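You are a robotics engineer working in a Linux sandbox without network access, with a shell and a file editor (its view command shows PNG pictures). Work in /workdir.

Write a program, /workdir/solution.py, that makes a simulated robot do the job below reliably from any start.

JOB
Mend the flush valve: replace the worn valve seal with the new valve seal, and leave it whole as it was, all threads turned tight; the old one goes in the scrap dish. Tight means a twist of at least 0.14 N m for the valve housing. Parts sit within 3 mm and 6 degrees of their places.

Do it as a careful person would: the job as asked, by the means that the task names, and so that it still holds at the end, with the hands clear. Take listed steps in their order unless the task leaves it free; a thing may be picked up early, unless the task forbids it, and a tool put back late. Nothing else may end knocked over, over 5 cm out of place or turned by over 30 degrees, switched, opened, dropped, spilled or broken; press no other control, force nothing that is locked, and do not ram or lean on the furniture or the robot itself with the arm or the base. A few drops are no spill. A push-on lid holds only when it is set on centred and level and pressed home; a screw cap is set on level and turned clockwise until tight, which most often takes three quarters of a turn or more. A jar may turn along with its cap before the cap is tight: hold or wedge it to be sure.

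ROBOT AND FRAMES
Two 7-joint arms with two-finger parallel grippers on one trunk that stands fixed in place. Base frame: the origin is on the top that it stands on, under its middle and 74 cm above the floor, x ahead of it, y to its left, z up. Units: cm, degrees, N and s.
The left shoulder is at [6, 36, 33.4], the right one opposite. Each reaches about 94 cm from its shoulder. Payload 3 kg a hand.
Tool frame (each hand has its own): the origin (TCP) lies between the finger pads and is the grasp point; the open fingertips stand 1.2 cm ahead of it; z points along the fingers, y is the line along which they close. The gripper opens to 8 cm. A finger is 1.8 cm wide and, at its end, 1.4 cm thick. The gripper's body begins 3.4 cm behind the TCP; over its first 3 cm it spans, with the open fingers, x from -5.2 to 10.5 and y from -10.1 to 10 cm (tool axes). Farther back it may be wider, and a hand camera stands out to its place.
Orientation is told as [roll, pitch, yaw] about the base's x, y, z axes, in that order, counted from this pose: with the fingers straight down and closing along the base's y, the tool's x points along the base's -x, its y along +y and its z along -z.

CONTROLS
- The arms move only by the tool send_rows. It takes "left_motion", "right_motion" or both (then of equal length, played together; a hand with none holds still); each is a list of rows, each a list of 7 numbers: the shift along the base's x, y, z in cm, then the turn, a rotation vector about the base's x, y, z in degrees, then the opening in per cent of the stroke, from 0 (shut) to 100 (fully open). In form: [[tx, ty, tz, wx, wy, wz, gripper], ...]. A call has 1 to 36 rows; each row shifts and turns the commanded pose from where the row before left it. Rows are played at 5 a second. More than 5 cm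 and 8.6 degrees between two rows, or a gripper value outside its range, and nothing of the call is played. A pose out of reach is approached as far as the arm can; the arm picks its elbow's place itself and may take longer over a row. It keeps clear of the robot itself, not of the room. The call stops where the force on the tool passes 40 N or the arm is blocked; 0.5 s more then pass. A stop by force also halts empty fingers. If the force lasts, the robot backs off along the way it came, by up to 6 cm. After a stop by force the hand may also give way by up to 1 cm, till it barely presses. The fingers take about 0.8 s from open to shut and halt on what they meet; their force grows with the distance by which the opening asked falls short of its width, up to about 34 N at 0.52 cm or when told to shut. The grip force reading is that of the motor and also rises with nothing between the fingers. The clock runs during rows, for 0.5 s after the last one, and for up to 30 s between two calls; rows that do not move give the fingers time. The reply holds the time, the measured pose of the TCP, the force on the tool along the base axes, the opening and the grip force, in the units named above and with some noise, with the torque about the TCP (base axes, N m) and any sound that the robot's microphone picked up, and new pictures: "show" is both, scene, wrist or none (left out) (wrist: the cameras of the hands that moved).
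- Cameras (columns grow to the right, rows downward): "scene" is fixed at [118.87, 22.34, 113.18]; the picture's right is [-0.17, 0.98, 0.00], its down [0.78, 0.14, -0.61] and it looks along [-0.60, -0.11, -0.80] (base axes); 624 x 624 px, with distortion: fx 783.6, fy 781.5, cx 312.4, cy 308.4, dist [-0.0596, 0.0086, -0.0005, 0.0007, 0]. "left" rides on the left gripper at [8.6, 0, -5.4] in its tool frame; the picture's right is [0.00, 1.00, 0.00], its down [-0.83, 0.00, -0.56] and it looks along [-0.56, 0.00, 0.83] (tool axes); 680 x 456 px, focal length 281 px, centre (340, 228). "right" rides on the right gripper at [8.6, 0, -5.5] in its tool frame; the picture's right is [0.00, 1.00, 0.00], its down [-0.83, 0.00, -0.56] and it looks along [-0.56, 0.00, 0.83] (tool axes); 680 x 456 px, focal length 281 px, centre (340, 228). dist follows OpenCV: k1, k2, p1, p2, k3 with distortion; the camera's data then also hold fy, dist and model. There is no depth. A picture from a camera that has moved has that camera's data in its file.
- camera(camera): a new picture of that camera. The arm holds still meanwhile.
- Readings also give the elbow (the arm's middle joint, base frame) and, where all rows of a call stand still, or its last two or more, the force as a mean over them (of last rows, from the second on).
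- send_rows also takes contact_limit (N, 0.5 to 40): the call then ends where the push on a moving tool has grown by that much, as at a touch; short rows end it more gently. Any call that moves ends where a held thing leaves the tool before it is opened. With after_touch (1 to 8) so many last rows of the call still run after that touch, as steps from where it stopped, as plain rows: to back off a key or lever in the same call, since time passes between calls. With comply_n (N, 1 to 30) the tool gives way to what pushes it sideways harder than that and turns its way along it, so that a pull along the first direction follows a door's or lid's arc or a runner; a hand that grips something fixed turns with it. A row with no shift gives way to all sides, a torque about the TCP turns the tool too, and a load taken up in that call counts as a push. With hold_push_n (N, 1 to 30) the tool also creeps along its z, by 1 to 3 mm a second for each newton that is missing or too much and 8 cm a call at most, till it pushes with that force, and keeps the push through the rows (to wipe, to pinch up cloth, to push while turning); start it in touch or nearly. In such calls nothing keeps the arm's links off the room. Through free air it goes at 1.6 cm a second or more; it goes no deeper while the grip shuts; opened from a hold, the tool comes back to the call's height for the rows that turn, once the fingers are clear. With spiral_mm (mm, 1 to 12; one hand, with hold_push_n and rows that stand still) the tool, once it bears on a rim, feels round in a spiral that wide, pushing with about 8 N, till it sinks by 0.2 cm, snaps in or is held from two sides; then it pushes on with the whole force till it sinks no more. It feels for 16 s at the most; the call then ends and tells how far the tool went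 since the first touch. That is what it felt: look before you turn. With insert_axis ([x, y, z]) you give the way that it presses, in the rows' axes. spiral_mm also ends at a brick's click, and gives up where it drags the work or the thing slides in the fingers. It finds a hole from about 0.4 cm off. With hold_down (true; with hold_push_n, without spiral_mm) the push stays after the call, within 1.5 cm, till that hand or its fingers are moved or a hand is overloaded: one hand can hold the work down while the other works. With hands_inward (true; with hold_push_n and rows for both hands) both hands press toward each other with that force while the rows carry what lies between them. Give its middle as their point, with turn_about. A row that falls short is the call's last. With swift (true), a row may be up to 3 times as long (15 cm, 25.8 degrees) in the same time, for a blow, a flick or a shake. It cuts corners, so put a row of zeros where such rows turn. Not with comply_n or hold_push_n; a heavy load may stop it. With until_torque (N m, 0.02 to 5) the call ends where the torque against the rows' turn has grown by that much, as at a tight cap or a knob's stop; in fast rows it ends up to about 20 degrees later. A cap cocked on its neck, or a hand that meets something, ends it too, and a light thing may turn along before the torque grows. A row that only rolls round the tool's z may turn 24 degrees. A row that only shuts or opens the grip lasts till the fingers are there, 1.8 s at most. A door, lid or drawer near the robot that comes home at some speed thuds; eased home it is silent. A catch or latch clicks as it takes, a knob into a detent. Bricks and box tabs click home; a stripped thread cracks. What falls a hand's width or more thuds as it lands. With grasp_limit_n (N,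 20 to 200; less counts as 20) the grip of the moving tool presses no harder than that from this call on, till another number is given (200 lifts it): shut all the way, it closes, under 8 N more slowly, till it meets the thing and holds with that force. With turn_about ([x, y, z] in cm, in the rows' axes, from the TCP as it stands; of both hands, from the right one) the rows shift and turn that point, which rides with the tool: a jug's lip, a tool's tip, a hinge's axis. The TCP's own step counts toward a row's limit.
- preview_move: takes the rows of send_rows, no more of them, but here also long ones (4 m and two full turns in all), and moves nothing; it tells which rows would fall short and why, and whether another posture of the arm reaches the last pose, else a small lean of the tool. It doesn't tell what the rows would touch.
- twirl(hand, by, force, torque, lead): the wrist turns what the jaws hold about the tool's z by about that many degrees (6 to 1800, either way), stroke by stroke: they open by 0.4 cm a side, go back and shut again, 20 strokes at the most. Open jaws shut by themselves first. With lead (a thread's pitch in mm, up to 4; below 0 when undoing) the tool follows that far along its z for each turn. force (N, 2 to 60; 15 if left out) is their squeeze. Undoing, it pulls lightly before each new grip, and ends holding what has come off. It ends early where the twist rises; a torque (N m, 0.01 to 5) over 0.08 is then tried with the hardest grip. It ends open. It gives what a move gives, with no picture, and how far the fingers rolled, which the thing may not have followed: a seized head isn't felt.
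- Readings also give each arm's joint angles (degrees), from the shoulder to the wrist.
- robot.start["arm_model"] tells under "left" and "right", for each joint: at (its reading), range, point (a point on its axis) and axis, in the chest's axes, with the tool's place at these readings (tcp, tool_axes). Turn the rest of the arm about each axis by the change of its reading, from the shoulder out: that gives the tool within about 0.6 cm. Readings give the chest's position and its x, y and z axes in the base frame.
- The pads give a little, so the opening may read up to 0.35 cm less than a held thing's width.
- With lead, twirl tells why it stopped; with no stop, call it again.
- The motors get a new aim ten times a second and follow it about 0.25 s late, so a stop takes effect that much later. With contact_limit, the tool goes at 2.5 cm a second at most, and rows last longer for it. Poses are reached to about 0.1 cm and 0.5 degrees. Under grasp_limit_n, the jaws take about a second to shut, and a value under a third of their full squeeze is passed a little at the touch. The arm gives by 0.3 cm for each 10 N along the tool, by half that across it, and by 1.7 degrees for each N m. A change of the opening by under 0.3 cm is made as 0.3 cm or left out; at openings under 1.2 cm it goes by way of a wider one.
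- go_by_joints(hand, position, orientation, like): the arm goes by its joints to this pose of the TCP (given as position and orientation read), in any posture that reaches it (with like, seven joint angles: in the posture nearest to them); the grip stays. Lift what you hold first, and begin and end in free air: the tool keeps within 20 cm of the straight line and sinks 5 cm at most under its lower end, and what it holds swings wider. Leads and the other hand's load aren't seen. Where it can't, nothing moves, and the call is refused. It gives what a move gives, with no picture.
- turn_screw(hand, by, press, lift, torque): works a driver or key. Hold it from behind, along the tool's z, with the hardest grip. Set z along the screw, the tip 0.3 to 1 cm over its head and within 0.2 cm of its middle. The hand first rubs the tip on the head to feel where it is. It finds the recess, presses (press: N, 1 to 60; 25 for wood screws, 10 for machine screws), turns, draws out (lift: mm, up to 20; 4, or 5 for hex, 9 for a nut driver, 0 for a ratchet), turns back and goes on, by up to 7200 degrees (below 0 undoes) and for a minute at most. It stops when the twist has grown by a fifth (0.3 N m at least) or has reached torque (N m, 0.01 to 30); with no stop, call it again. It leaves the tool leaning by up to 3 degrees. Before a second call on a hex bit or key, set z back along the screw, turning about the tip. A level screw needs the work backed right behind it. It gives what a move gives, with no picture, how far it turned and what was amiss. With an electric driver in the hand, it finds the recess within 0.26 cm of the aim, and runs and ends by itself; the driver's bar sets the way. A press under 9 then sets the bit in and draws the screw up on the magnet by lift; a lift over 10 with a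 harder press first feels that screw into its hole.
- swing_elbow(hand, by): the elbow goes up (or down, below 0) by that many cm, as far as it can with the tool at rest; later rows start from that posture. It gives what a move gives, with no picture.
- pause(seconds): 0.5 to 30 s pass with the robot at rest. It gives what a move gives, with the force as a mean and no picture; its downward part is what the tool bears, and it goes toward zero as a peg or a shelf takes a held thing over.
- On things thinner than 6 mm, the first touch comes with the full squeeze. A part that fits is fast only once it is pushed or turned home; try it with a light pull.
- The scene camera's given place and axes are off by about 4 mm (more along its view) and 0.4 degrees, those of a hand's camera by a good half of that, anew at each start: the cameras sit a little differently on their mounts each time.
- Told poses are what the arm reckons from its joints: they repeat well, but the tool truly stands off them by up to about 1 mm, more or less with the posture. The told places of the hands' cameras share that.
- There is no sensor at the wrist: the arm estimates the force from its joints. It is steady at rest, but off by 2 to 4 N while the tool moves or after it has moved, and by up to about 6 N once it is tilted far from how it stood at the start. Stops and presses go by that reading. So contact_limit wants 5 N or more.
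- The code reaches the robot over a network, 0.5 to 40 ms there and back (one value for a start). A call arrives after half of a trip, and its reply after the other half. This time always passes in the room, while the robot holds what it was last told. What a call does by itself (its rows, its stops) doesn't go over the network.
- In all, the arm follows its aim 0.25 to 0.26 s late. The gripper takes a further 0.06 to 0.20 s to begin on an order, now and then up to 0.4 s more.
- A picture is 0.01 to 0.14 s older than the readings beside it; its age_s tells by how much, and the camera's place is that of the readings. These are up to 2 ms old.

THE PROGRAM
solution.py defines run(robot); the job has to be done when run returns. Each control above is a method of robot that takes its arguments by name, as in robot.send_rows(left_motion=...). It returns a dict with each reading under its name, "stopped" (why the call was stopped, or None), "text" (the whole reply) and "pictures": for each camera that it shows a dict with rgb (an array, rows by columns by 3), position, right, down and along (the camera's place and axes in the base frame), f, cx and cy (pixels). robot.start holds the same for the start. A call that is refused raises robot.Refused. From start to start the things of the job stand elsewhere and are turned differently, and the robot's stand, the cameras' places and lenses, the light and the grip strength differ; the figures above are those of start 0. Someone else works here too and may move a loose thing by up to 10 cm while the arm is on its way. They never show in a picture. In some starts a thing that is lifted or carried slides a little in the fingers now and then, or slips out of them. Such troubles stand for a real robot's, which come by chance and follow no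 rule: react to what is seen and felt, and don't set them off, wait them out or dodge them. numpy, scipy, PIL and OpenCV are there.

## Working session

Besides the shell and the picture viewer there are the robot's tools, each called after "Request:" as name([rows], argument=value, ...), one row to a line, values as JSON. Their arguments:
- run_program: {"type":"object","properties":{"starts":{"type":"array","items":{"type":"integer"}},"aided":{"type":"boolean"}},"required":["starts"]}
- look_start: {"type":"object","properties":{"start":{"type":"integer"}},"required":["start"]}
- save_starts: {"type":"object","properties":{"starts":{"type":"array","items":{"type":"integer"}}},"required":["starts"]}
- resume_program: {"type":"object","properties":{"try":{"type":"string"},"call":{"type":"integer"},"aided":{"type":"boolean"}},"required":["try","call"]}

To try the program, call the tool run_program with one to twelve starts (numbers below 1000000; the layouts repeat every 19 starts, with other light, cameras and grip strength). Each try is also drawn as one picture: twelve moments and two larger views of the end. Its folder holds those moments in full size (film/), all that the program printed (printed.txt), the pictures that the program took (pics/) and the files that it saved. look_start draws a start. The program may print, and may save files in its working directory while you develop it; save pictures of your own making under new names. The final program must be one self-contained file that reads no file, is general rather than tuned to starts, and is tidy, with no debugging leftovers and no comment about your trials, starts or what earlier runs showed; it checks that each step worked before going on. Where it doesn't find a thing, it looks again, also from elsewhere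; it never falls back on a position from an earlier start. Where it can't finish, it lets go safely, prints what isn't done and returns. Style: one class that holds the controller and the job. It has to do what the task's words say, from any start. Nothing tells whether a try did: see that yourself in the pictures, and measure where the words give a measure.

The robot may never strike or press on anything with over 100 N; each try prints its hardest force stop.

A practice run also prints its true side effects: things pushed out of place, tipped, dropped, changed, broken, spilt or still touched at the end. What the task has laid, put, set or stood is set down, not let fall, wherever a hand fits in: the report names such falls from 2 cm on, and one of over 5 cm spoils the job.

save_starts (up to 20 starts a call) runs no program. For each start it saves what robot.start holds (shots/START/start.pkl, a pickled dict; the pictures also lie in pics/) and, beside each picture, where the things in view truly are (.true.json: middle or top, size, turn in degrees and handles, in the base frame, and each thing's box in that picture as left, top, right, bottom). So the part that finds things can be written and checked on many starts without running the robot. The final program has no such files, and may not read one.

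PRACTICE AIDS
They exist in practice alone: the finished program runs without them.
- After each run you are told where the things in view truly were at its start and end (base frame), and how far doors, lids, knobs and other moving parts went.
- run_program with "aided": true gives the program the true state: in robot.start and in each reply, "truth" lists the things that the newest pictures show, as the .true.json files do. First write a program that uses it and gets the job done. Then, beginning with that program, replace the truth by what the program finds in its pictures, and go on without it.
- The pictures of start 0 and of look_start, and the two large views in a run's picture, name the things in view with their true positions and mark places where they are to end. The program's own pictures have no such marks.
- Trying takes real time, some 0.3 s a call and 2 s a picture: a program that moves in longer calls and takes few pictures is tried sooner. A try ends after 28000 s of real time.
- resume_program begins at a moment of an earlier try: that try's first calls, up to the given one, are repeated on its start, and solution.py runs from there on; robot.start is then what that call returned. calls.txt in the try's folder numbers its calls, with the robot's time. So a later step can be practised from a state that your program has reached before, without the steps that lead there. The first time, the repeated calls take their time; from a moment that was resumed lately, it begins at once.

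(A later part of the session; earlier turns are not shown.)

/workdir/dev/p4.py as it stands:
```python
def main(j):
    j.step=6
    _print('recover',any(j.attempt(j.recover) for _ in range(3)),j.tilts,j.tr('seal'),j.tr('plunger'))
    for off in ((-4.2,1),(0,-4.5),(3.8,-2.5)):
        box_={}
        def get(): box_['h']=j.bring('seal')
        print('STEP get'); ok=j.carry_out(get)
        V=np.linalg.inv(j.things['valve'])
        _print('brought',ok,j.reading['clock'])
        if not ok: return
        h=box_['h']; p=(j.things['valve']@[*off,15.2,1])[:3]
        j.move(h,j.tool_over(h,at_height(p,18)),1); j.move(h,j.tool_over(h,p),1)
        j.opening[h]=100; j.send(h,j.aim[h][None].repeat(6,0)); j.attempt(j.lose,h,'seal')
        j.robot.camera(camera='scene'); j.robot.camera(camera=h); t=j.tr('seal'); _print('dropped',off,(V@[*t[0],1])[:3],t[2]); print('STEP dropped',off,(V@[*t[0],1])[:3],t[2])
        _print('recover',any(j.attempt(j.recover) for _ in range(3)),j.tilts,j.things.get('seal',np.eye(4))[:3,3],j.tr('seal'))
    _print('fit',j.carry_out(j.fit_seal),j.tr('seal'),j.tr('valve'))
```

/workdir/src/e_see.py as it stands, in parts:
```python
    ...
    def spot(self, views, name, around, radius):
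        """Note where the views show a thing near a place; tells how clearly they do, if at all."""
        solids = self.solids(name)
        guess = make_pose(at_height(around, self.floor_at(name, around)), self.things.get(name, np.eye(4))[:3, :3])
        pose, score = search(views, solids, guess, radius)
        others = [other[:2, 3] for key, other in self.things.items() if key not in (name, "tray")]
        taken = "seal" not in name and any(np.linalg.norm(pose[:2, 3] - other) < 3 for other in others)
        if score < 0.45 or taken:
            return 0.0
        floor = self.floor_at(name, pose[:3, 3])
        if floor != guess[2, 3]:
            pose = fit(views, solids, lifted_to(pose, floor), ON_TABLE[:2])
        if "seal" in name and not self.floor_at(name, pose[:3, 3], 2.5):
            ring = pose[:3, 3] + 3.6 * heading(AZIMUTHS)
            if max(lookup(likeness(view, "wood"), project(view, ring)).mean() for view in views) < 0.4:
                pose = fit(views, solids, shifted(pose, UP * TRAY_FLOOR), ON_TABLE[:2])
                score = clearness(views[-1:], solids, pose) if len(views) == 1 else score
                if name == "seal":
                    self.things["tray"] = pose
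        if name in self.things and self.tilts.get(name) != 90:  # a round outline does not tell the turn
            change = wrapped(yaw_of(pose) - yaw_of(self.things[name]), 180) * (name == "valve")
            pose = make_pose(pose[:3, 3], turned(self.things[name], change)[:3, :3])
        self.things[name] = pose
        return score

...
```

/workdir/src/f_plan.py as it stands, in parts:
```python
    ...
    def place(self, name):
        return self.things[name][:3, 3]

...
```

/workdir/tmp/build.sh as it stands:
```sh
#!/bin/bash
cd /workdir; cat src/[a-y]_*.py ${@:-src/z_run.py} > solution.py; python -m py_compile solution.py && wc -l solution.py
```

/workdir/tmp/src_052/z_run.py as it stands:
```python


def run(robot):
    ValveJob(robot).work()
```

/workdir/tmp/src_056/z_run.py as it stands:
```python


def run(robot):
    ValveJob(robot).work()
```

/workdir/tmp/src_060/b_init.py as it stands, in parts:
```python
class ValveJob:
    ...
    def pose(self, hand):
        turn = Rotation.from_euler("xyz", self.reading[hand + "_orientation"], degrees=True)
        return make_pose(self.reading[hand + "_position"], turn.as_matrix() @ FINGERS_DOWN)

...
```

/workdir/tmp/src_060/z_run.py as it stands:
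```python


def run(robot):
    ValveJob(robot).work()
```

```bash
cd /workdir && cat src/c_kin.py src/d_motion.py
```

```text
    # ------------------------------------------------------------------ the arms' geometry

    def read_arm(self, hand):
        """The arm's joints and the balls that cover it, as they stand at the start."""
        model = self.robot.start["arm_model"][hand]
        chest = np.array(self.robot.start["chest position"])
        points, axes = np.array(model["point"]) + chest, np.array(model["axis"])
        axes /= np.linalg.norm(axes, axis=1)[:, None]
        tool = make_pose(model["tcp"] + chest, np.transpose(model["tool_axes"]))
        twists = np.zeros((7, 4, 4))
        for twist, axis, point in zip(twists, axes, points):
            twist[:3, :3], twist[:3, 3] = cross_matrix(axis), -np.cross(axis, point)
        shoulder, elbow, wrist = points[0], points[3], points[4]
        upper = axes[2] * np.sign(axes[2] @ (elbow - shoulder))
        fore = axes[4] * np.sign(axes[4] @ (wrist - elbow))
        mirror = 1 if hand == "right" else -1
        inwards = mirror * axes[5]
        balls = [(0, shoulder + 7 * axes[1], 6.0), (0, shoulder - 7 * axes[1], 6.0),
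                 (2, shoulder + 13 * upper, 7.0), (2, shoulder + 24 * upper, 6.5),
                 (3, elbow + 5.3 * axes[3], 6.0), (3, elbow - 5.3 * axes[3], 6.0),
                 (3, wrist - 32 * fore, 6.3), (3, wrist - 24 * fore, 6.0),
                 (4, wrist - 16 * fore + 4 * inwards, 5.5), (4, wrist - 8 * fore + 8 * inwards, 4.5),
                 (4, wrist + 7 * inwards, 5.8), (5, wrist, 5.5)]
        arm_count = len(balls)
        balls += [(6, (tool @ [x, mirror * y, z, 1])[:3], radius) for x, y, z, radius in HAND_BALLS]
        limits = np.array(model["range"])
        limits[3, 0] = max(limits[3, 0], 30)  # a stretched arm neither steers nor feels well
        return dict(at=np.array(model["at"]), limits=limits, points=points, axes=axes, tool=tool,
                    twists=twists, squares=twists @ twists, arm_count=arm_count,
                    links=np.array([ball[0] for ball in balls]),
                    centres=np.array([[*ball[1], 1] for ball in balls]),
                    radii=np.array([ball[2] for ball in balls]))

    def link_motions(self, hand, joints):
        """How each link has moved from where it stood at the start."""
        arm = self.arms[hand]
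        angle = np.radians(joints - arm["at"])[..., None, None]
        links = np.eye(4) + np.sin(angle) * arm["twists"] + (1 - np.cos(angle)) * arm["squares"]
        for j in range(1, 7):
            links[..., j, :, :] = links[..., j - 1, :, :] @ links[..., j, :, :]
        return links

    def tool_at(self, hand, joints):
        return self.link_motions(hand, joints)[..., 6, :, :] @ self.arms[hand]["tool"]

    def balls(self, hand, joints):
        """Centre and radius of the balls that cover the arm at these joint angles."""
        arm = self.arms[hand]
        balls = apply(self.link_motions(hand, joints)[..., arm["links"], :, :], arm["centres"])
        balls[..., 3] = arm["radii"]
        return balls

    def postures(self, hand, poses):
        """The postures that reach each pose, sampled over the last joint: pose numbers, angles."""
        arm = self.arms[hand]
        axes, limits, at = arm["axes"], arm["limits"], arm["at"]
        shoulder, elbow, wrist, flange = arm["points"][[0, 3, 4, 6]]
        samples = np.arange(limits[6, 0] + 8, limits[6, 1] - 7, 8.0) - at[6]
        number, q7 = np.repeat(np.arange(len(poses)), len(samples)), np.tile(samples, len(poses))
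        back = spin(axes[6], -q7)
        motion = poses[number] @ np.linalg.inv(arm["tool"])
        motion = motion @ make_pose(flange - back @ flange, back)
        goal = apply(transposed(motion[:, :3, :3]), shoulder - motion[:, :3, 3]) - wrist
        fore, upper = wrist - elbow, shoulder - elbow
        cosine = (fore @ fore + upper @ upper - (goal ** 2).sum(1))
        cosine /= 2 * np.linalg.norm(fore) * np.linalg.norm(upper)
        q4 = angle_about(axes[3], fore, upper) - np.degrees(np.arccos(np.clip(cosine, -1, 1)))
        bend = spin(axes[3], q4)
        bent = transposed(bend) @ upper - fore
        numbers, solutions, middle = [], [], limits.mean(1)
        for wrist_branch in (1, -1):
            q5, q6, wrist_ok = two_turns(axes[4], axes[5], goal, bent, wrist_branch)
            rest = motion[:, :3, :3] @ transposed(bend @ spin(axes[4], q5) @ spin(axes[5], q6))
            for branch in (1, -1):
                q1, q2, shoulder_ok = two_turns(axes[0], axes[1], axes[2], rest @ axes[2], branch)
                roll = transposed(spin(axes[0], q1) @ spin(axes[1], q2)) @ rest
                q3 = angle_about(axes[2], axes[3], roll @ axes[3])
                joints = wrapped(np.stack([q1, q2, q3, q4, q5, q6, q7], 1) + at - middle) + middle
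                ok = wrist_ok & shoulder_ok & (abs(cosine) < 1)
                ok &= ((joints > limits[:, 0]) & (joints < limits[:, 1])).all(1)
                numbers.append(number[ok])
                solutions.append(joints[ok])
        return np.concatenate(numbers), np.concatenate(solutions)

    def follow(self, hand, joints, paths):
        """The joint angles along paths, moving the joints as little as may be, and the miss."""
        arm = self.arms[hand]
        trace, misses = [], []
        for k in range(paths.shape[1]):
            for _ in range(3):
                links = self.link_motions(hand, joints)
                tool = links[:, 6] @ arm["tool"]
                axes = apply(links[..., :3, :3], arm["axes"])
                points = apply(links[..., :3, :3], arm["points"]) + links[..., :3, 3]
                rates = np.concatenate([np.cross(axes, tool[:, None, :3, 3] - points), 30 * axes], 2)
                turn = np.cross(tool[:, :3, :3], paths[:, k, :3, :3], axis=1).sum(2) / 2
                error = np.concatenate([paths[:, k, :3, 3] - tool[:, :3, 3], 30 * turn], 1)
                damped = transposed(rates) @ rates + np.eye(6)
                change = np.degrees(rates @ np.linalg.solve(damped, error[..., None]))[..., 0]
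                joints = joints + np.clip(change, -12, 12)
            trace.append(joints)
            misses.append(np.linalg.norm(error, axis=1))
        return np.stack(trace, 1), np.stack(misses, 1)

    # ------------------------------------------------------------------ planning

    def room(self, points, skip=(), more_posts=()):
        """How far points are from all that stands on the table, bar the things named."""
        cells = ((points - MAP_CORNER) / MAP_CELL).reshape(-1, 3).T
        room = ndimage.map_coordinates(self.free_space, cells, order=1, mode="nearest").reshape(points.shape[:-1])
        posts = TRUNK_POSTS + [(*pose[:2, 3], *post) for name, pose in self.things.items()
                               if name not in skip for post in THING_POSTS[name]]
        for x, y, radius, top in (*posts, *more_posts):
            aside = np.hypot(points[..., 0] - x, points[..., 1] - y) - radius
            room = np.minimum(room, np.hypot(np.maximum(aside, 0), np.maximum(points[..., 2] - top, 0)))
        return room

    def margin(self, hand, joints, other, skip=(), close_work=False, posts=()):
        """What a posture has to spare, in cm, to the room, the other arm's balls and its limits.

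        In close work the two hands are placed to fit each other, so only their arms are kept apart.
        """
        arm = self.arms[hand]
        count = arm["arm_count"]
        balls = self.balls(hand, joints)
        centres, radii = balls[..., :3], arm["radii"]
        gaps = self.room(centres, skip, (*KEEP_OUT, *posts)) - radii - 1.0
        gaps[..., :count] = np.minimum(gaps[..., :count] - 1.5, centres[..., :count, 2] - radii[:count] - 1)
        gaps[..., :3] = np.inf  # these sit on the arm's own column
        gaps[..., 9:] = np.minimum(gaps[..., 9:], ball_gaps(balls[..., 9:, :], balls[..., :4, :]).min(-1) - 1.5)
        if other is not None:
            apart = ball_gaps(balls, other.reshape(-1, 4)) - 2.0
            if close_work:
                apart[..., count:, np.arange(apart.shape[-1]) % len(radii) >= count] = np.inf
            gaps = np.minimum(gaps, apart.min(-1))
        spare = gaps.min(-1)
        if self.loads[hand]:
            load = self.loads[hand]
            foot = (self.tool_at(hand, joints) @ load["grip"])[..., :3, 3]
            spare = np.minimum(spare, self.room(foot + UP, skip) - THING_POSTS[load["name"]][0][0] - 0.3)
        slack = np.minimum(joints - arm["limits"][:, 0], arm["limits"][:, 1] - joints).min(-1)
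        return np.minimum(spare, (slack - 4) / 4)

    def rate(self, hand, joints, paths, other, **conditions):
        """Follow paths from postures: the joint angles, and the margin at each pose."""
        trace, misses = self.follow(hand, joints, paths)
        margins = self.margin(hand, trace, other, **conditions)
        return trace, np.where(misses > 0.3, -9.0, margins)

    def options(self, hand, paths, other=None, **conditions):
        """The best way to follow each of these paths, best first, if it has any."""
        paths = padded(paths)
        numbers, joints = self.postures(hand, paths[:, 0])
        if len(numbers) == 0:
            return []
        unease = np.linalg.norm((joints - self.arms[hand]["limits"].mean(1)) * UNEASE, axis=1)
        margins = self.margin(hand, joints, other, **conditions)
        for pose in (pose for side, pose in self.shunned if side == hand):
            margins[mismatch(paths[numbers, 0], pose) < 2] = -1
        order = np.argsort(unease - np.minimum(margins, 3))
        order = order[margins[order] >= 0]
        order = np.concatenate([order[numbers[order] == n][:8] for n in range(len(paths))])
        if len(order) == 0:
            return []
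        numbers, joints, unease = numbers[order], joints[order], unease[order]
        trace, margins = self.rate(hand, joints, paths[numbers], other, **conditions)
        margins = margins.min(1)
        merits = np.minimum(margins, 3) - unease
        best = {}
        for i in np.argsort(-merits):
            if margins[i] >= 0:
                best.setdefault(numbers[i], dict(hand=hand, number=numbers[i], path=paths[numbers[i]],
                                                 trace=trace[i], margin=margins[i], merit=merits[i],
                                                 other=other, conditions=conditions))
        return list(best.values())

    # ------------------------------------------------------------------ moving

    def note(self, hand, reply):
        """Take in a reply; tells why the call was stopped, if it was."""
        self.reading.update(reply)
        self.heard += "".join(reply["text"].split("heard:")[1:])
        if reply["stopped"]:
            self.aim[hand] = self.pose(hand)
        for side, load in self.loads.items():
            gone = side == hand and "left the tool" in (reply["stopped"] or "")
            if load and self.opening[side] == 0 and (gone or self.width(side) < load["width"] / 2):
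                self.lose(side, load["name"])
        return reply["stopped"]

    def lose(self, hand, name):
        """Note that a thing is no longer at the hand, and break off the step."""
        self.things[name] = make_pose(at_height(self.pose(hand)[:3, 3], 0), np.eye(3))
        self.stack.pop(name, None)
        self.loads[hand] = None
        self.lost.append((hand, name))
        raise RuntimeError(f"the {hand} hand has lost the {name}")

    def rows(self, hand, poses):
        """The rows that lead a hand from its aim through poses, as an argument of a control."""
        rows = [[*(pose[:3, 3] - aim[:3, 3]), *turn_between(aim, pose), self.opening[hand]]
                for aim, pose in zip([self.aim[hand], *poses], poses)]
        return {hand + "_motion": np.round(rows, 4).tolist()}

    def send(self, hand, poses, **options):
        """Lead the hand through poses, one a row. Tells why it stopped, if it did."""
        for begin in range(0, len(poses), 36):
            part = poses[begin:begin + 36]
            reply = self.robot.send_rows(**self.rows(hand, part), **options)
            self.aim[hand] = part[-1]
            if self.note(hand, reply):
                return reply["stopped"]
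        return None

    def glide(self, hand, poses, **options):
        """Follow poses through free air."""
        stopped = self.send(hand, np.concatenate([poses, poses[-1:]]), **options)
        self.aim[hand] = self.pose(hand)
        self.idle_force[hand] = self.reading[hand + "_force"][2]
        if stopped:
            raise RuntimeError(f"the {hand} hand was stopped on its way: {stopped}")

    def move(self, hand, pose, step=4.0):
        self.glide(hand, line(self.aim[hand], pose, step))

    def creep(self, hand, pose):
        """Move where things are close, and give up at a touch."""
        self.glide(hand, line(self.aim[hand], pose, 0.45), contact_limit=8)

    def feel(self, hand, pose, limit, step=0.15):
        """Move slowly until the push grows by the limit; tells whether it did."""
        stopped = self.send(hand, line(self.aim[hand], pose, step), contact_limit=limit)
        if stopped and "force" not in stopped:
            raise RuntimeError(f"the {hand} hand was stopped at its work: {stopped}")
        return bool(stopped)

    def nudge(self, hand, rise, step=0.25):
        """Shift the aim up or down while in touch, and let the hand come to rest."""
        goal = shifted(self.aim[hand], UP * rise)
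        stopped = self.send(hand, np.concatenate([line(self.aim[hand], goal, step), [goal] * 2]))
        if stopped:
            raise RuntimeError(f"the {hand} hand was stopped at its work: {stopped}")

    def push(self, hand):
        return self.reading[hand + "_force"][2] - self.idle_force[hand]

    def bear(self, hand, force):
        """Press down with this force; with none, ease off whatever the hand pushes or pulls."""
        for _ in range(3):
            if abs(force - self.push(hand)) < 2.5:
                break
            self.nudge(hand, (self.push(hand) - force) / STIFFNESS)

    def jaws(self, hand, width):
        self.opening[hand] = min(100.0, width / 0.08)
        self.send(hand, self.aim[hand][None].repeat(2, 0))

    def gets_to(self, option):
        """Try to bring a hand to the start of a planned path, in a posture that can follow it."""
        hand, goal = option["hand"], option["path"][0]
        for attempt in range(3):
            route = self.route(option) if attempt != 1 else None
            if route is not None:
                self.glide(hand, route)
            elif not self.change_posture(option):
                break
            joints = self.joints(hand)
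            fit_for_it = np.abs(joints - option["trace"][0]).max() < 8 or self.fitness(option, joints[None])[0] > -1
            if mismatch(self.pose(hand), goal) < 2 and fit_for_it:
                if "fall short" not in self.robot.preview_move(**self.rows(hand, option["path"]))["text"]:
                    return True
                break
        self.shunned.append((hand, goal))
        return False

    def handiest(self, options):
        """The first option that needs no change of posture, or else the first of all."""
        return first(option for option in options[:16] if self.route(option) is not None) or first(options)

    def travel(self, options):
        """Take the handiest of these options that the hand gets to, and tell which it is."""
        for _ in range(min(len(options), 5)):
            option = self.handiest(options)
            if self.gets_to(option):
                return option
            options = [other for other in options if other is not option]
        raise RuntimeError("the hand does not get to its work")

    def fitness(self, option, joints):
        """What there is to spare when the option's path is begun from these postures."""
        paths = np.repeat(option["path"][None], len(joints), 0)
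        _, margins = self.rate(option["hand"], joints, paths, option["other"], **option["conditions"])
        return margins.min(1) - min(option["margin"] - 1.0, 0.0)

    def route(self, option):
        """The shortest safe rows to the start of a planned path, if there are any."""
        hand, start, goal = option["hand"], self.aim[option["hand"]], option["path"][0]
        routes = []
        for height, long_way in itertools.product((0, 26, 34, 42, 50), (False, True)):
            risen, above = (lifted_to(pose, max(pose[2, 3], height)) for pose in (start, goal))
            across = sweep(self.arms[hand]["points"][0], risen, above, long_way)
            routes.append(np.concatenate([line(start, across[0]), across[1:], line(across[-1], goal)]))
        other = self.standing(OTHER[hand])
        joints = np.tile(self.joints(hand), (len(routes), 1))
        trace, margins = self.rate(hand, joints, padded(routes), other)
        ends = np.minimum(self.margin(hand, joints[0], other), margins[:, -1])
        spare = margins.min(1) - np.clip(ends - 0.5, -3, 0)
        safe = np.minimum(spare, self.fitness(option, trace[:, -1]))
        merits = np.minimum(safe, 2) - np.array([len(route) for route in routes]) / 20
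        return routes[np.argmax(np.where(safe >= 0, merits, -np.inf))] if safe.max() >= 0 else None

    def clear_reach(self, hand, begins, ends, needed, lowest):
        """Which share of each straight way by the joints is safe, from its beginning on."""
        ways = np.linspace(begins, ends, 25, axis=1)[:, 1:]
        tools = self.tool_at(hand, ways)
        safe = self.margin(hand, ways, self.standing(OTHER[hand])) >= needed
        safe &= (tools[..., 2, 3] >= lowest) & (tools[..., 2, 2] < 0.3)
        safe &= (tools[..., 0, 3] > 0) & (tools[..., 2, 3] < 70)  # before the trunk, where the room is known
        if self.loads[hand]:
            safe &= (tools @ self.loads[hand]["grip"])[..., 2, 2] > self.loads[hand]["upright"]
        return np.logical_and.accumulate(safe, 1).mean(1)

    def swing(self, hand, ends, needed, lowest):
        """Postures that lead safely from one end to the other, by two random trees that meet."""
        trees = [[[end]] for end in ends]
        for turn in range(30):
            growing, facing = trees[turn % 2], trees[1 - turn % 2][-30:]
            goals = [way[-1] for way in facing] + list(self.dice.normal(ends.mean(0), 15 + 2 * turn, (30, 7)))
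            tips = np.array([way[-1] for way in growing])
            nearest = np.linalg.norm(tips[:, None] - goals, axis=2).argmin(0)
            shares = self.clear_reach(hand, tips[nearest], goals, needed, lowest)
            ways = [growing[i] + rest[::-1] for i, rest, share in zip(nearest, facing, shares) if share == 1]
            if ways:
                way = min(ways, key=lambda way: np.abs(np.diff(way, axis=0)).max(1).sum())
                return way[::-1] if turn % 2 else way
            growing += [growing[i] + [tips[i] + (share - 0.08) * (goal - tips[i])]
                        for i, goal, share in zip(nearest, goals, shares) if share > 0.15]
        return []

    def change_posture(self, option):
        """Rise, go by the joints to above the start of a path and come down; tells if it set out."""
        hand, goal = option["hand"], option["path"][0]
        rises = np.array([[lifted_to(pose, z) for z in np.linspace(pose[2, 3], 58, 12)]
                          for pose in (self.aim[hand], goal)])
        joints = np.array([self.joints(hand), option["trace"][0]])
        trace, margins = self.rate(hand, joints, rises, self.standing(OTHER[hand]))
        fine = np.minimum.accumulate(margins, 1) >= np.minimum(margins[:, :1] - 0.5, 0)
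        ends = (0, 1), np.where(fine, np.minimum(margins, 3) - abs(rises[..., 2, 3] - 46) / 15, -99).argmax(1)
        way = self.swing(hand, trace[ends], min(margins[ends].min() - 0.3, 1.5),
                         min(rises[ends][:, 2, 3].min() - 2, 22))
        if not way:
            return False
        self.move(hand, rises[ends][0])
        for begin, end in zip(way, way[1:]):
            for posture in np.linspace(begin, end, int(np.abs(end - begin)[:6].max() / 60) + 2)[1:]:
                pose = self.tool_at(hand, posture)
                try:
                    reply = self.robot.go_by_joints(hand=hand, position=pose[:3, 3].tolist(),
                                                    orientation=roll_pitch_yaw(pose), like=posture.tolist())
                except self.robot.Refused:
                    return True
                if self.note(hand, reply):
                    raise RuntimeError(f"the {hand} arm was stopped on its way: {reply['stopped']}")
                self.aim[hand] = self.pose(hand)
        self.move(hand, goal)
        return True

    def goes_to(self, hand, poses):
        """Try to go to whichever of these poses suits the arm best."""
        options = sorted(self.options(hand, poses[:, None], self.standing(OTHER[hand])), key=self.effort)
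        return any(map(self.gets_to, options[:4]))

    def effort(self, option):
        return np.abs(option["trace"][0] - self.joints(option["hand"])).max() / 60 - option["merit"]

    def rest(self, hand):
        """Take a hand to where it waits; the other one goes first if it stands in the way."""
        def retires(side):
            spot = on_side(side, REST)
            return np.linalg.norm(self.pose(side)[:3, 3] - spot) < 2 or self.goes_to(side, hand_pose(spot, AZIMUTHS))

        if not (retires(hand) or retires(OTHER[hand]) and retires(hand)):
            raise RuntimeError(f"the {hand} hand does not get out of the way")
        self.resting[hand] = self.standing(hand)
```

```bash
cd /workdir && ls -t runs | head -8; cat tmp/ed.py; cat tmp/sims.sh
```

```text
062_start111
061_start111
060_start119
060_start116
060_start129
060_start115
060_start123
060_start117
def rep(p,a,b,n=1):
    p='/workdir/'+(p if '/' in p else 'src/'+p+'.py'); s=open(p).read()
    assert s.count(a)>=1,('missing',p,a[:60])
    assert n!=1 or s.count(a)==1,('twice',p,a[:60])
    open(p,'w').write(s.replace(a,b))
def redo(p,name,b):
    """replace a whole function/method"""
    import re
    p='/workdir/'+(p if '/' in p else 'src/'+p+'.py'); s=open(p).read()
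    m=re.search(r'^( *)def '+name+r'\(.*?(?=^\1?(?:def |class |# -----)|^[A-Z_]+ = |\Z)',s,re.S|re.M); assert m,name
    ind=m.group(1); start=m.start()
    lines=s[start:].split('\n'); k=1
    while k<len(lines) and (not lines[k].strip() or lines[k].startswith(ind+' ')): k+=1
    while not lines[k-1].strip(): k-=1
    new=s[:start]+(b.strip('\n')+'\n' if b.strip() else '')+'\n'.join(lines[k+(0 if b.strip() else 1):])
    open(p,'w').write(new)
#!/bin/bash
cd /workdir; export OMP_NUM_THREADS=1 OPENBLAS_NUM_THREADS=1
(python3 tmp/sim.py ${1:-0 1 2 3 4 5 6 7 8} > tmp/s1.txt 2>&1 &  python3 tmp/sim.py ${2:-9 10 11 12 13 14 15 16 17 18} > tmp/s2.txt 2>&1; wait); cat tmp/s1.txt tmp/s2.txt | grep -v "posture  .*\] $" | uniq | cut -c1-160 | awk '/^   down/{printf "%s;", $0; next} {print}' | sed 's/  */ /g; s/ lean 0//g; s/down //g'
```

```bash
cd /workdir && python3 - <<'E'
import sys; sys.path.insert(0,'tmp'); from ed import *
rep('e_see','''        others = [other[:2, 3] for key, other in self.things.items() if key not in (name, "tray")]
        taken = "seal" not in name and any(np.linalg.norm(pose[:2, 3] - other) < 3 for other in others)
''','''        others = [key for key in self.things if key not in (name, "tray") and (name == "dish" or "seal" not in key)]
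        taken = "seal" not in name and any(np.linalg.norm(pose[:2, 3] - self.place(key)[:2]) < 3 for key in others)
''')
E
tmp/build.sh dev/d1.py dev/p4.py; awk 'length>120' src/*.py; grep -v '^   \.' runs/062_start111/log.txt | cut -c1-200 | head -40
```

```text
2041 solution.py
resume (np.float64(0.010000000000002274), '/workdir/runs/061_start111/state_6_r261.pkl')
  spot#265 seal 23 [49.22 -0.41  0.  ] 0.0 err [-0.08  0.69  0.6 ] yaw 96.0 tilt 64
  spot#265 seal 23 [49.2  -0.78  0.  ] 0.0 err [-0.1   0.32  0.6 ] yaw 96.0 tilt 64
  spot#265 seal 23 [49.22 -0.41  0.  ] 0.0 err [-0.08  0.69  0.6 ] yaw 96.0 tilt 64
  spot#268 plunger 2 NOT FOUND (array([50.9,  1.6,  0. ]), 55.0, 0)
  spot#268 plunger 14 NOT FOUND (array([50.9,  1.6,  0. ]), 55.0, 0)
Setback: the plunger is not where it was
  spot#271 plunger 23 NOT FOUND (array([50.9,  1.6,  0. ]), 55.0, 0)
  spot#271 plunger 23 NOT FOUND (array([50.9,  1.6,  0. ]), 55.0, 0)
  spot#271 plunger 23 NOT FOUND (array([50.9,  1.6,  0. ]), 55.0, 0)
  spot#274 plunger 31 NOT FOUND (array([50.9,  1.6,  0. ]), 55.0, 0)
  spot#274 plunger 31 NOT FOUND (array([50.9,  1.6,  0. ]), 55.0, 0)
  spot#274 plunger 31 NOT FOUND (array([50.9,  1.6,  0. ]), 55.0, 0)
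  spot#277 plunger 39 NOT FOUND (array([50.9,  1.6,  0. ]), 55.0, 0)
  spot#277 plunger 39 NOT FOUND (array([50.9,  1.6,  0. ]), 55.0, 0)
  spot#277 plunger 39 NOT FOUND (array([50.9,  1.6,  0. ]), 55.0, 0)
  spot#280 plunger 47 NOT FOUND (array([50.9,  1.6,  0. ]), 55.0, 0)
  spot#280 plunger 47 NOT FOUND (array([50.9,  1.6,  0. ]), 55.0, 0)
  spot#280 plunger 47 NOT FOUND (array([50.9,  1.6,  0. ]), 55.0, 0)
  spot#283 plunger 55 NOT FOUND (array([50.9,  1.6,  0. ]), 55.0, 0)
  spot#283 plunger 55 NOT FOUND (array([50.9,  1.6,  0. ]), 55.0, 0)
  spot#283 plunger 55 NOT FOUND (array([50.9,  1.6,  0. ]), 55.0, 0)
Setback: the plunger is nowhere to be seen
  spot#286 plunger 23 NOT FOUND (array([50.9,  1.6,  0. ]), 55.0, 0)
  spot#286 plunger 23 NOT FOUND (array([50.9,  1.6,  0. ]), 55.0, 0)
  spot#286 plunger 23 NOT FOUND (array([50.9,  1.6,  0. ]), 55.0, 0)
  spot#289 plunger 31 NOT FOUND (array([50.9,  1.6,  0. ]), 55.0, 0)
  spot#289 plunger 31 NOT FOUND (array([50.9,  1.6,  0. ]), 55.0, 0)
  spot#289 plunger 31 NOT FOUND (array([50.9,  1.6,  0. ]), 55.0, 0)
  spot#292 plunger 39 NOT FOUND (array([50.9,  1.6,  0. ]), 55.0, 0)
  spot#292 plunger 39 NOT FOUND (array([50.9,  1.6,  0. ]), 55.0, 0)
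  spot#292 plunger 39 NOT FOUND (array([50.9,  1.6,  0. ]), 55.0, 0)
  spot#295 plunger 47 NOT FOUND (array([50.9,  1.6,  0. ]), 55.0, 0)
  spot#295 plunger 47 NOT FOUND (array([50.9,  1.6,  0. ]), 55.0, 0)
  spot#295 plunger 47 NOT FOUND (array([50.9,  1.6,  0. ]), 55.0, 0)
  spot#298 plunger 55 NOT FOUND (array([50.9,  1.6,  0. ]), 55.0, 0)
  spot#298 plunger 55 NOT FOUND (array([50.9,  1.6,  0. ]), 55.0, 0)
  spot#298 plunger 55 NOT FOUND (array([50.9,  1.6,  0. ]), 55.0, 0)
Setback: the plunger is nowhere to be seen
STEP get
```

Request:
resume_program(try="061_start111", call=261, aided=true)

```text
start 111: the program ran to its end; ended at 1104 s after 453 calls; force stops 0; side effects: none; picture: runs/063_start111/film.png
truly, at the start (base frame, cm): valve base middle [49.8, -15.3, 6.9], turned 46.0 degrees; new valve seal middle [39.6, -35.1, 1.1], turned 62.0 degrees; valve housing middle [49.8, -15.3, 7.3], turned 46.0 degrees; flush button middle [49.8, -15.3, 13.4], turned 46.0 degrees; scrap dish top [46.8, 24.8, 0.4], turned -105.0 degrees; scrap dish middle [46.8, 24.8, 1.1], turned 75.0 degrees; spares tray middle [39.6, -35.1, 0.6], turned 62.0 degrees
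truly, at the end (base frame, cm): valve base middle [46.4, 3.0, 6.9], turned 60.0 degrees; new valve seal middle [49.0, 5.8, 3.0], turned -31.0 degrees; valve plunger middle [61.5, -31.6, 3.2], turned 25.0 degrees; valve float middle [61.6, -31.5, 1.8], turned 19.0 degrees; valve housing middle [62.9, 13.3, 5.1], turned 179.0 degrees; flush button middle [63.0, -0.3, 1.0], turned 60.0 degrees; worn valve seal middle [47.4, 25.2, 1.1], turned 24.0 degrees; scrap dish top [47.1, 24.7, 0.4], turned -105.0 degrees; scrap dish middle [47.1, 24.7, 1.1], turned 75.0 degrees; valve leaflet middle [22.7, 5.3, 13.3], turned 97.0 degrees
recover True {} (array([47.9,  4.8,  0. ]), -111.0, 0) (array([ 61.5, -31.6,   0. ]), 25.0, 0)
brought True 558.8
dropped (-4.2, 1) [-10.8    5.43   0.  ] 180
recover True {} [48.26  4.85  0.  ] (array([48.2,  4.7,  0. ]), -157.0, 0)
brought True 699.6
dropped (0, -4.5) [  0.85 -14.83   0.  ] 0
recover True {} [ 63.75 -21.57   0.  ] (array([ 63.7, -21.6,   0. ]), -110.0, 0)
brought True 746.8
dropped (3.8, -2.5) [ 3.69 -1.03  0.9 ] 137
recover True {} [ 53.01 -11.97   1.1 ] (array([ 52.7, -12.6,   0.9]), -26.0, 137)
fit False (array([49. ,  5.8,  0.9]), -31.0, 135) (array([46.4,  3. ,  0. ]), 60.0, 0)
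```

```bash
cd /workdir && cp tmp/final_060.py solution.py; grep -v '^   \.' runs/063_start111/log.txt | cut -c1-160 | tail -90; ls runs/063_start111/pics | tail -50 | tr '\n' ' '
```

```text
  spot#561 seal 14 NOT FOUND (array([ 52.7, -12.6,   0.9]), -26.0, 137)
Setback: the seal is not where it was
  spot#565 seal 23 [ 52.8  -12.43   1.1 ] 0.0 err [0.1  0.17 0.2 ] yaw -26.0 tilt 137
  spot#565 seal 23 [ 52.87 -12.42   1.1 ] 0.0 err [0.17 0.18 0.2 ] yaw -26.0 tilt 137
  spot#565 seal 23 [ 52.87 -12.42   1.1 ] 0.0 err [0.17 0.18 0.2 ] yaw -26.0 tilt 137
  spot#570 seal 2 [ 52.95 -12.09   1.1 ] 0.0 err [0.25 0.51 0.2 ] yaw -26.0 tilt 137
  spot#573 seal 3 NOT FOUND (array([ 52.7, -12.6,   0.9]), -26.0, 137)
  spot#573 seal 3 NOT FOUND (array([ 52.7, -12.6,   0.9]), -26.0, 137)
  spot#573 seal 3 NOT FOUND (array([ 52.7, -12.6,   0.9]), -26.0, 137)
  spot#577 seal 2 [ 52.95 -11.93   1.1 ] 0.0 err [0.25 0.67 0.2 ] yaw -26.0 tilt 137
  spot#580 seal 2 NOT FOUND (array([ 52.7, -12.6,   0.9]), -26.0, 137)
  spot#580 seal 14 NOT FOUND (array([ 52.7, -12.6,   0.9]), -26.0, 137)
Setback: the seal is not where it was
  spot#584 seal 23 [ 52.79 -12.34   1.1 ] 0.0 err [0.09 0.26 0.2 ] yaw -26.0 tilt 137
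  spot#584 seal 23 [ 52.82 -12.36   1.1 ] 0.0 err [0.12 0.24 0.2 ] yaw -26.0 tilt 137
  spot#584 seal 23 [ 52.79 -12.34   1.1 ] 0.0 err [0.09 0.26 0.2 ] yaw -26.0 tilt 137
  spot#587 seal 2 [ 52.96 -11.91   1.1 ] 0.0 err [0.26 0.69 0.2 ] yaw -26.0 tilt 137
  spot#590 seal 3 NOT FOUND (array([ 52.7, -12.6,   0.9]), -26.0, 137)
  spot#590 seal 3 NOT FOUND (array([ 52.7, -12.6,   0.9]), -26.0, 137)
  spot#590 seal 3 NOT FOUND (array([ 52.7, -12.6,   0.9]), -26.0, 137)
  spot#596 seal 2 [ 52.39 -12.74   1.1 ] 0.0 err [-0.31 -0.14  0.2 ] yaw -26.0 tilt 137
  spot#599 seal 2 NOT FOUND (array([ 52.3, -12.7,   0.9]), -26.0, 135)
  spot#599 seal 14 NOT FOUND (array([ 52.3, -12.7,   0.9]), -26.0, 135)
Setback: the seal is not where it was
  spot#603 seal 23 [ 52.37 -12.52   1.1 ] 0.0 err [0.07 0.18 0.2 ] yaw -26.0 tilt 135
  spot#603 seal 23 [ 52.44 -12.52   1.1 ] 0.0 err [0.14 0.18 0.2 ] yaw -26.0 tilt 135
  spot#603 seal 23 [ 52.37 -12.52   1.1 ] 0.0 err [0.07 0.18 0.2 ] yaw -26.0 tilt 135
  spot#606 valve 2 [ 49.87 -15.65   0.  ] 62.7 err [0.07 0.05 0.  ] yaw 63.0 tilt 0
  spot#609 valve 2 [ 49.87 -15.67   0.  ] 62.6 err [0.07 0.03 0.  ] yaw 63.0 tilt 0
  check#617 valve [46.49  2.93 11.95] up [0.   0.01] err [0.09 0.03 0.05] yaw 60 60.0 tilt 0
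  spot#623 valve 2 [46.51  3.01  0.  ] 60.1 err [0.11 0.01 0.  ] yaw 60.0 tilt 0
  spot#626 seal 23 [49.08  6.82  1.1 ] 0.0 err [0.08 1.02 0.2 ] yaw -31.0 tilt 135
  spot#626 seal 23 [49.21  6.53  1.1 ] 0.0 err [0.21 0.73 0.2 ] yaw -31.0 tilt 135
  spot#626 seal 23 [49.08  6.82  1.1 ] 0.0 err [0.08 1.02 0.2 ] yaw -31.0 tilt 135
  spot#629 seal 2 NOT FOUND (array([49. ,  5.8,  0.9]), -31.0, 135)
  spot#629 seal 14 NOT FOUND (array([49. ,  5.8,  0.9]), -31.0, 135)
Setback: the seal is not where it was
  spot#633 seal 23 [49.11  6.    1.1 ] 0.0 err [0.11 0.2  0.2 ] yaw -31.0 tilt 135
  spot#633 seal 23 [49.19  6.    1.1 ] 0.0 err [0.19 0.2  0.2 ] yaw -31.0 tilt 135
  spot#633 seal 23 [49.11  6.    1.1 ] 0.0 err [0.11 0.2  0.2 ] yaw -31.0 tilt 135
  POSTURE right [-109.4  -48.7   35.   133.    26.    90.1   -9.5] -> [ 53.  32.  -7.  99.  -6.  67. -25.]
  -> [ 51.2  32.2  -4.9  99.1  -7.4  66.6 -24.3] True
  spot#642 seal 2 [49.28  6.57  1.1 ] 0.0 err [0.28 0.77 0.2 ] yaw -31.0 tilt 135
  spot#645 seal 3 NOT FOUND (array([49. ,  5.8,  0.9]), -31.0, 135)
  spot#645 seal 3 NOT FOUND (array([49. ,  5.8,  0.9]), -31.0, 135)
  spot#645 seal 3 NOT FOUND (array([49. ,  5.8,  0.9]), -31.0, 135)
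  spot#649 seal 2 [49.27  6.51  1.1 ] 0.0 err [0.27 0.71 0.2 ] yaw -31.0 tilt 135
  spot#652 seal 2 NOT FOUND (array([49. ,  5.8,  0.9]), -31.0, 135)
  spot#652 seal 14 NOT FOUND (array([49. ,  5.8,  0.9]), -31.0, 135)
Setback: the seal is not where it was
  spot#656 seal 23 [49.07  6.22  1.1 ] 0.0 err [0.07 0.42 0.2 ] yaw -31.0 tilt 135
  spot#656 seal 23 [49.12  6.2   1.1 ] 0.0 err [0.12 0.4  0.2 ] yaw -31.0 tilt 135
  spot#656 seal 23 [49.07  6.22  1.1 ] 0.0 err [0.07 0.42 0.2 ] yaw -31.0 tilt 135
  spot#659 seal 2 [49.25  6.55  1.1 ] 0.0 err [0.25 0.75 0.2 ] yaw -31.0 tilt 135
  spot#662 seal 3 NOT FOUND (array([49. ,  5.8,  0.9]), -31.0, 135)
  spot#662 seal 3 NOT FOUND (array([49. ,  5.8,  0.9]), -31.0, 135)
  spot#662 seal 3 NOT FOUND (array([49. ,  5.8,  0.9]), -31.0, 135)
  spot#666 seal 2 [49.25  6.51  1.1 ] 0.0 err [0.25 0.71 0.2 ] yaw -31.0 tilt 135
  spot#669 seal 2 NOT FOUND (array([49. ,  5.8,  0.9]), -31.0, 135)
  spot#669 seal 14 NOT FOUND (array([49. ,  5.8,  0.9]), -31.0, 135)
Setback: the seal is not where it was
  spot#673 seal 23 [49.07  6.21  1.1 ] 0.0 err [0.07 0.41 0.2 ] yaw -31.0 tilt 135
  spot#673 seal 23 [49.12  6.2   1.1 ] 0.0 err [0.12 0.4  0.2 ] yaw -31.0 tilt 135
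  spot#673 seal 23 [49.07  6.21  1.1 ] 0.0 err [0.07 0.41 0.2 ] yaw -31.0 tilt 135
  spot#676 seal 2 [49.28  6.55  1.1 ] 0.0 err [0.28 0.75 0.2 ] yaw -31.0 tilt 135
  spot#679 seal 3 NOT FOUND (array([49. ,  5.8,  0.9]), -31.0, 135)
  spot#679 seal 3 NOT FOUND (array([49. ,  5.8,  0.9]), -31.0, 135)
  spot#679 seal 3 NOT FOUND (array([49. ,  5.8,  0.9]), -31.0, 135)
  spot#683 seal 2 [49.28  6.5   1.1 ] 0.0 err [0.28 0.7  0.2 ] yaw -31.0 tilt 135
  spot#686 seal 2 NOT FOUND (array([49. ,  5.8,  0.9]), -31.0, 135)
  spot#686 seal 14 NOT FOUND (array([49. ,  5.8,  0.9]), -31.0, 135)
Setback: the seal is not where it was
  spot#690 seal 23 [49.07  6.19  1.1 ] 0.0 err [0.07 0.39 0.2 ] yaw -31.0 tilt 135
  spot#690 seal 23 [49.12  6.17  1.1 ] 0.0 err [0.12 0.37 0.2 ] yaw -31.0 tilt 135
  spot#690 seal 23 [49.07  6.19  1.1 ] 0.0 err [0.07 0.39 0.2 ] yaw -31.0 tilt 135
  spot#693 seal 2 [49.31  6.57  1.1 ] 0.0 err [0.31 0.77 0.2 ] yaw -31.0 tilt 135
  spot#696 seal 3 NOT FOUND (array([49. ,  5.8,  0.9]), -31.0, 135)
  spot#696 seal 3 NOT FOUND (array([49. ,  5.8,  0.9]), -31.0, 135)
  spot#696 seal 3 NOT FOUND (array([49. ,  5.8,  0.9]), -31.0, 135)
  spot#700 seal 2 [49.24  6.48  1.1 ] 0.0 err [0.24 0.68 0.2 ] yaw -31.0 tilt 135
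  spot#703 seal 2 NOT FOUND (array([49. ,  5.8,  0.9]), -31.0, 135)
  spot#703 seal 14 NOT FOUND (array([49. ,  5.8,  0.9]), -31.0, 135)
Setback: the seal is not where it was
  spot#707 seal 23 [49.08  6.21  1.1 ] 0.0 err [0.08 0.41 0.2 ] yaw -31.0 tilt 135
  spot#707 seal 23 [49.13  6.19  1.1 ] 0.0 err [0.13 0.39 0.2 ] yaw -31.0 tilt 135
  spot#707 seal 23 [49.08  6.21  1.1 ] 0.0 err [0.08 0.41 0.2 ] yaw -31.0 tilt 135
  spot#710 seal 2 [49.31  6.56  1.1 ] 0.0 err [0.31 0.76 0.2 ] yaw -31.0 tilt 135
  spot#713 seal 3 NOT FOUND (array([49. ,  5.8,  0.9]), -31.0, 135)
  spot#713 seal 3 NOT FOUND (array([49. ,  5.8,  0.9]), -31.0, 135)
  spot#713 seal 3 NOT FOUND (array([49. ,  5.8,  0.9]), -31.0, 135)
682_left.json 682_left.png 685_left.json 685_left.png 689_left.json 689_left.png 698_right.json 698_right.png 701_right.json 701_right.png 705_right.json 705_right.png 708_right.json 708_right.png 713_right.json 713_right.png 716_right.json 716_right.png 719_right.json 719_right.png 723_right.json 723_right.png 726_right.json 726_right.png 730_right.json 730_right.png 733_right.json 733_right.png 736_right.json 736_right.png 740_right.json 740_right.png 743_right.json 743_right.png 747_right.json 747_right.png 750_right.json 750_right.png 753_right.json 753_right.png 757_right.json 757_right.png 760_right.json 760_right.png 765_right.json 765_right.png 768_right.json 768_right.png 771_right.json 771_right.png 
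```

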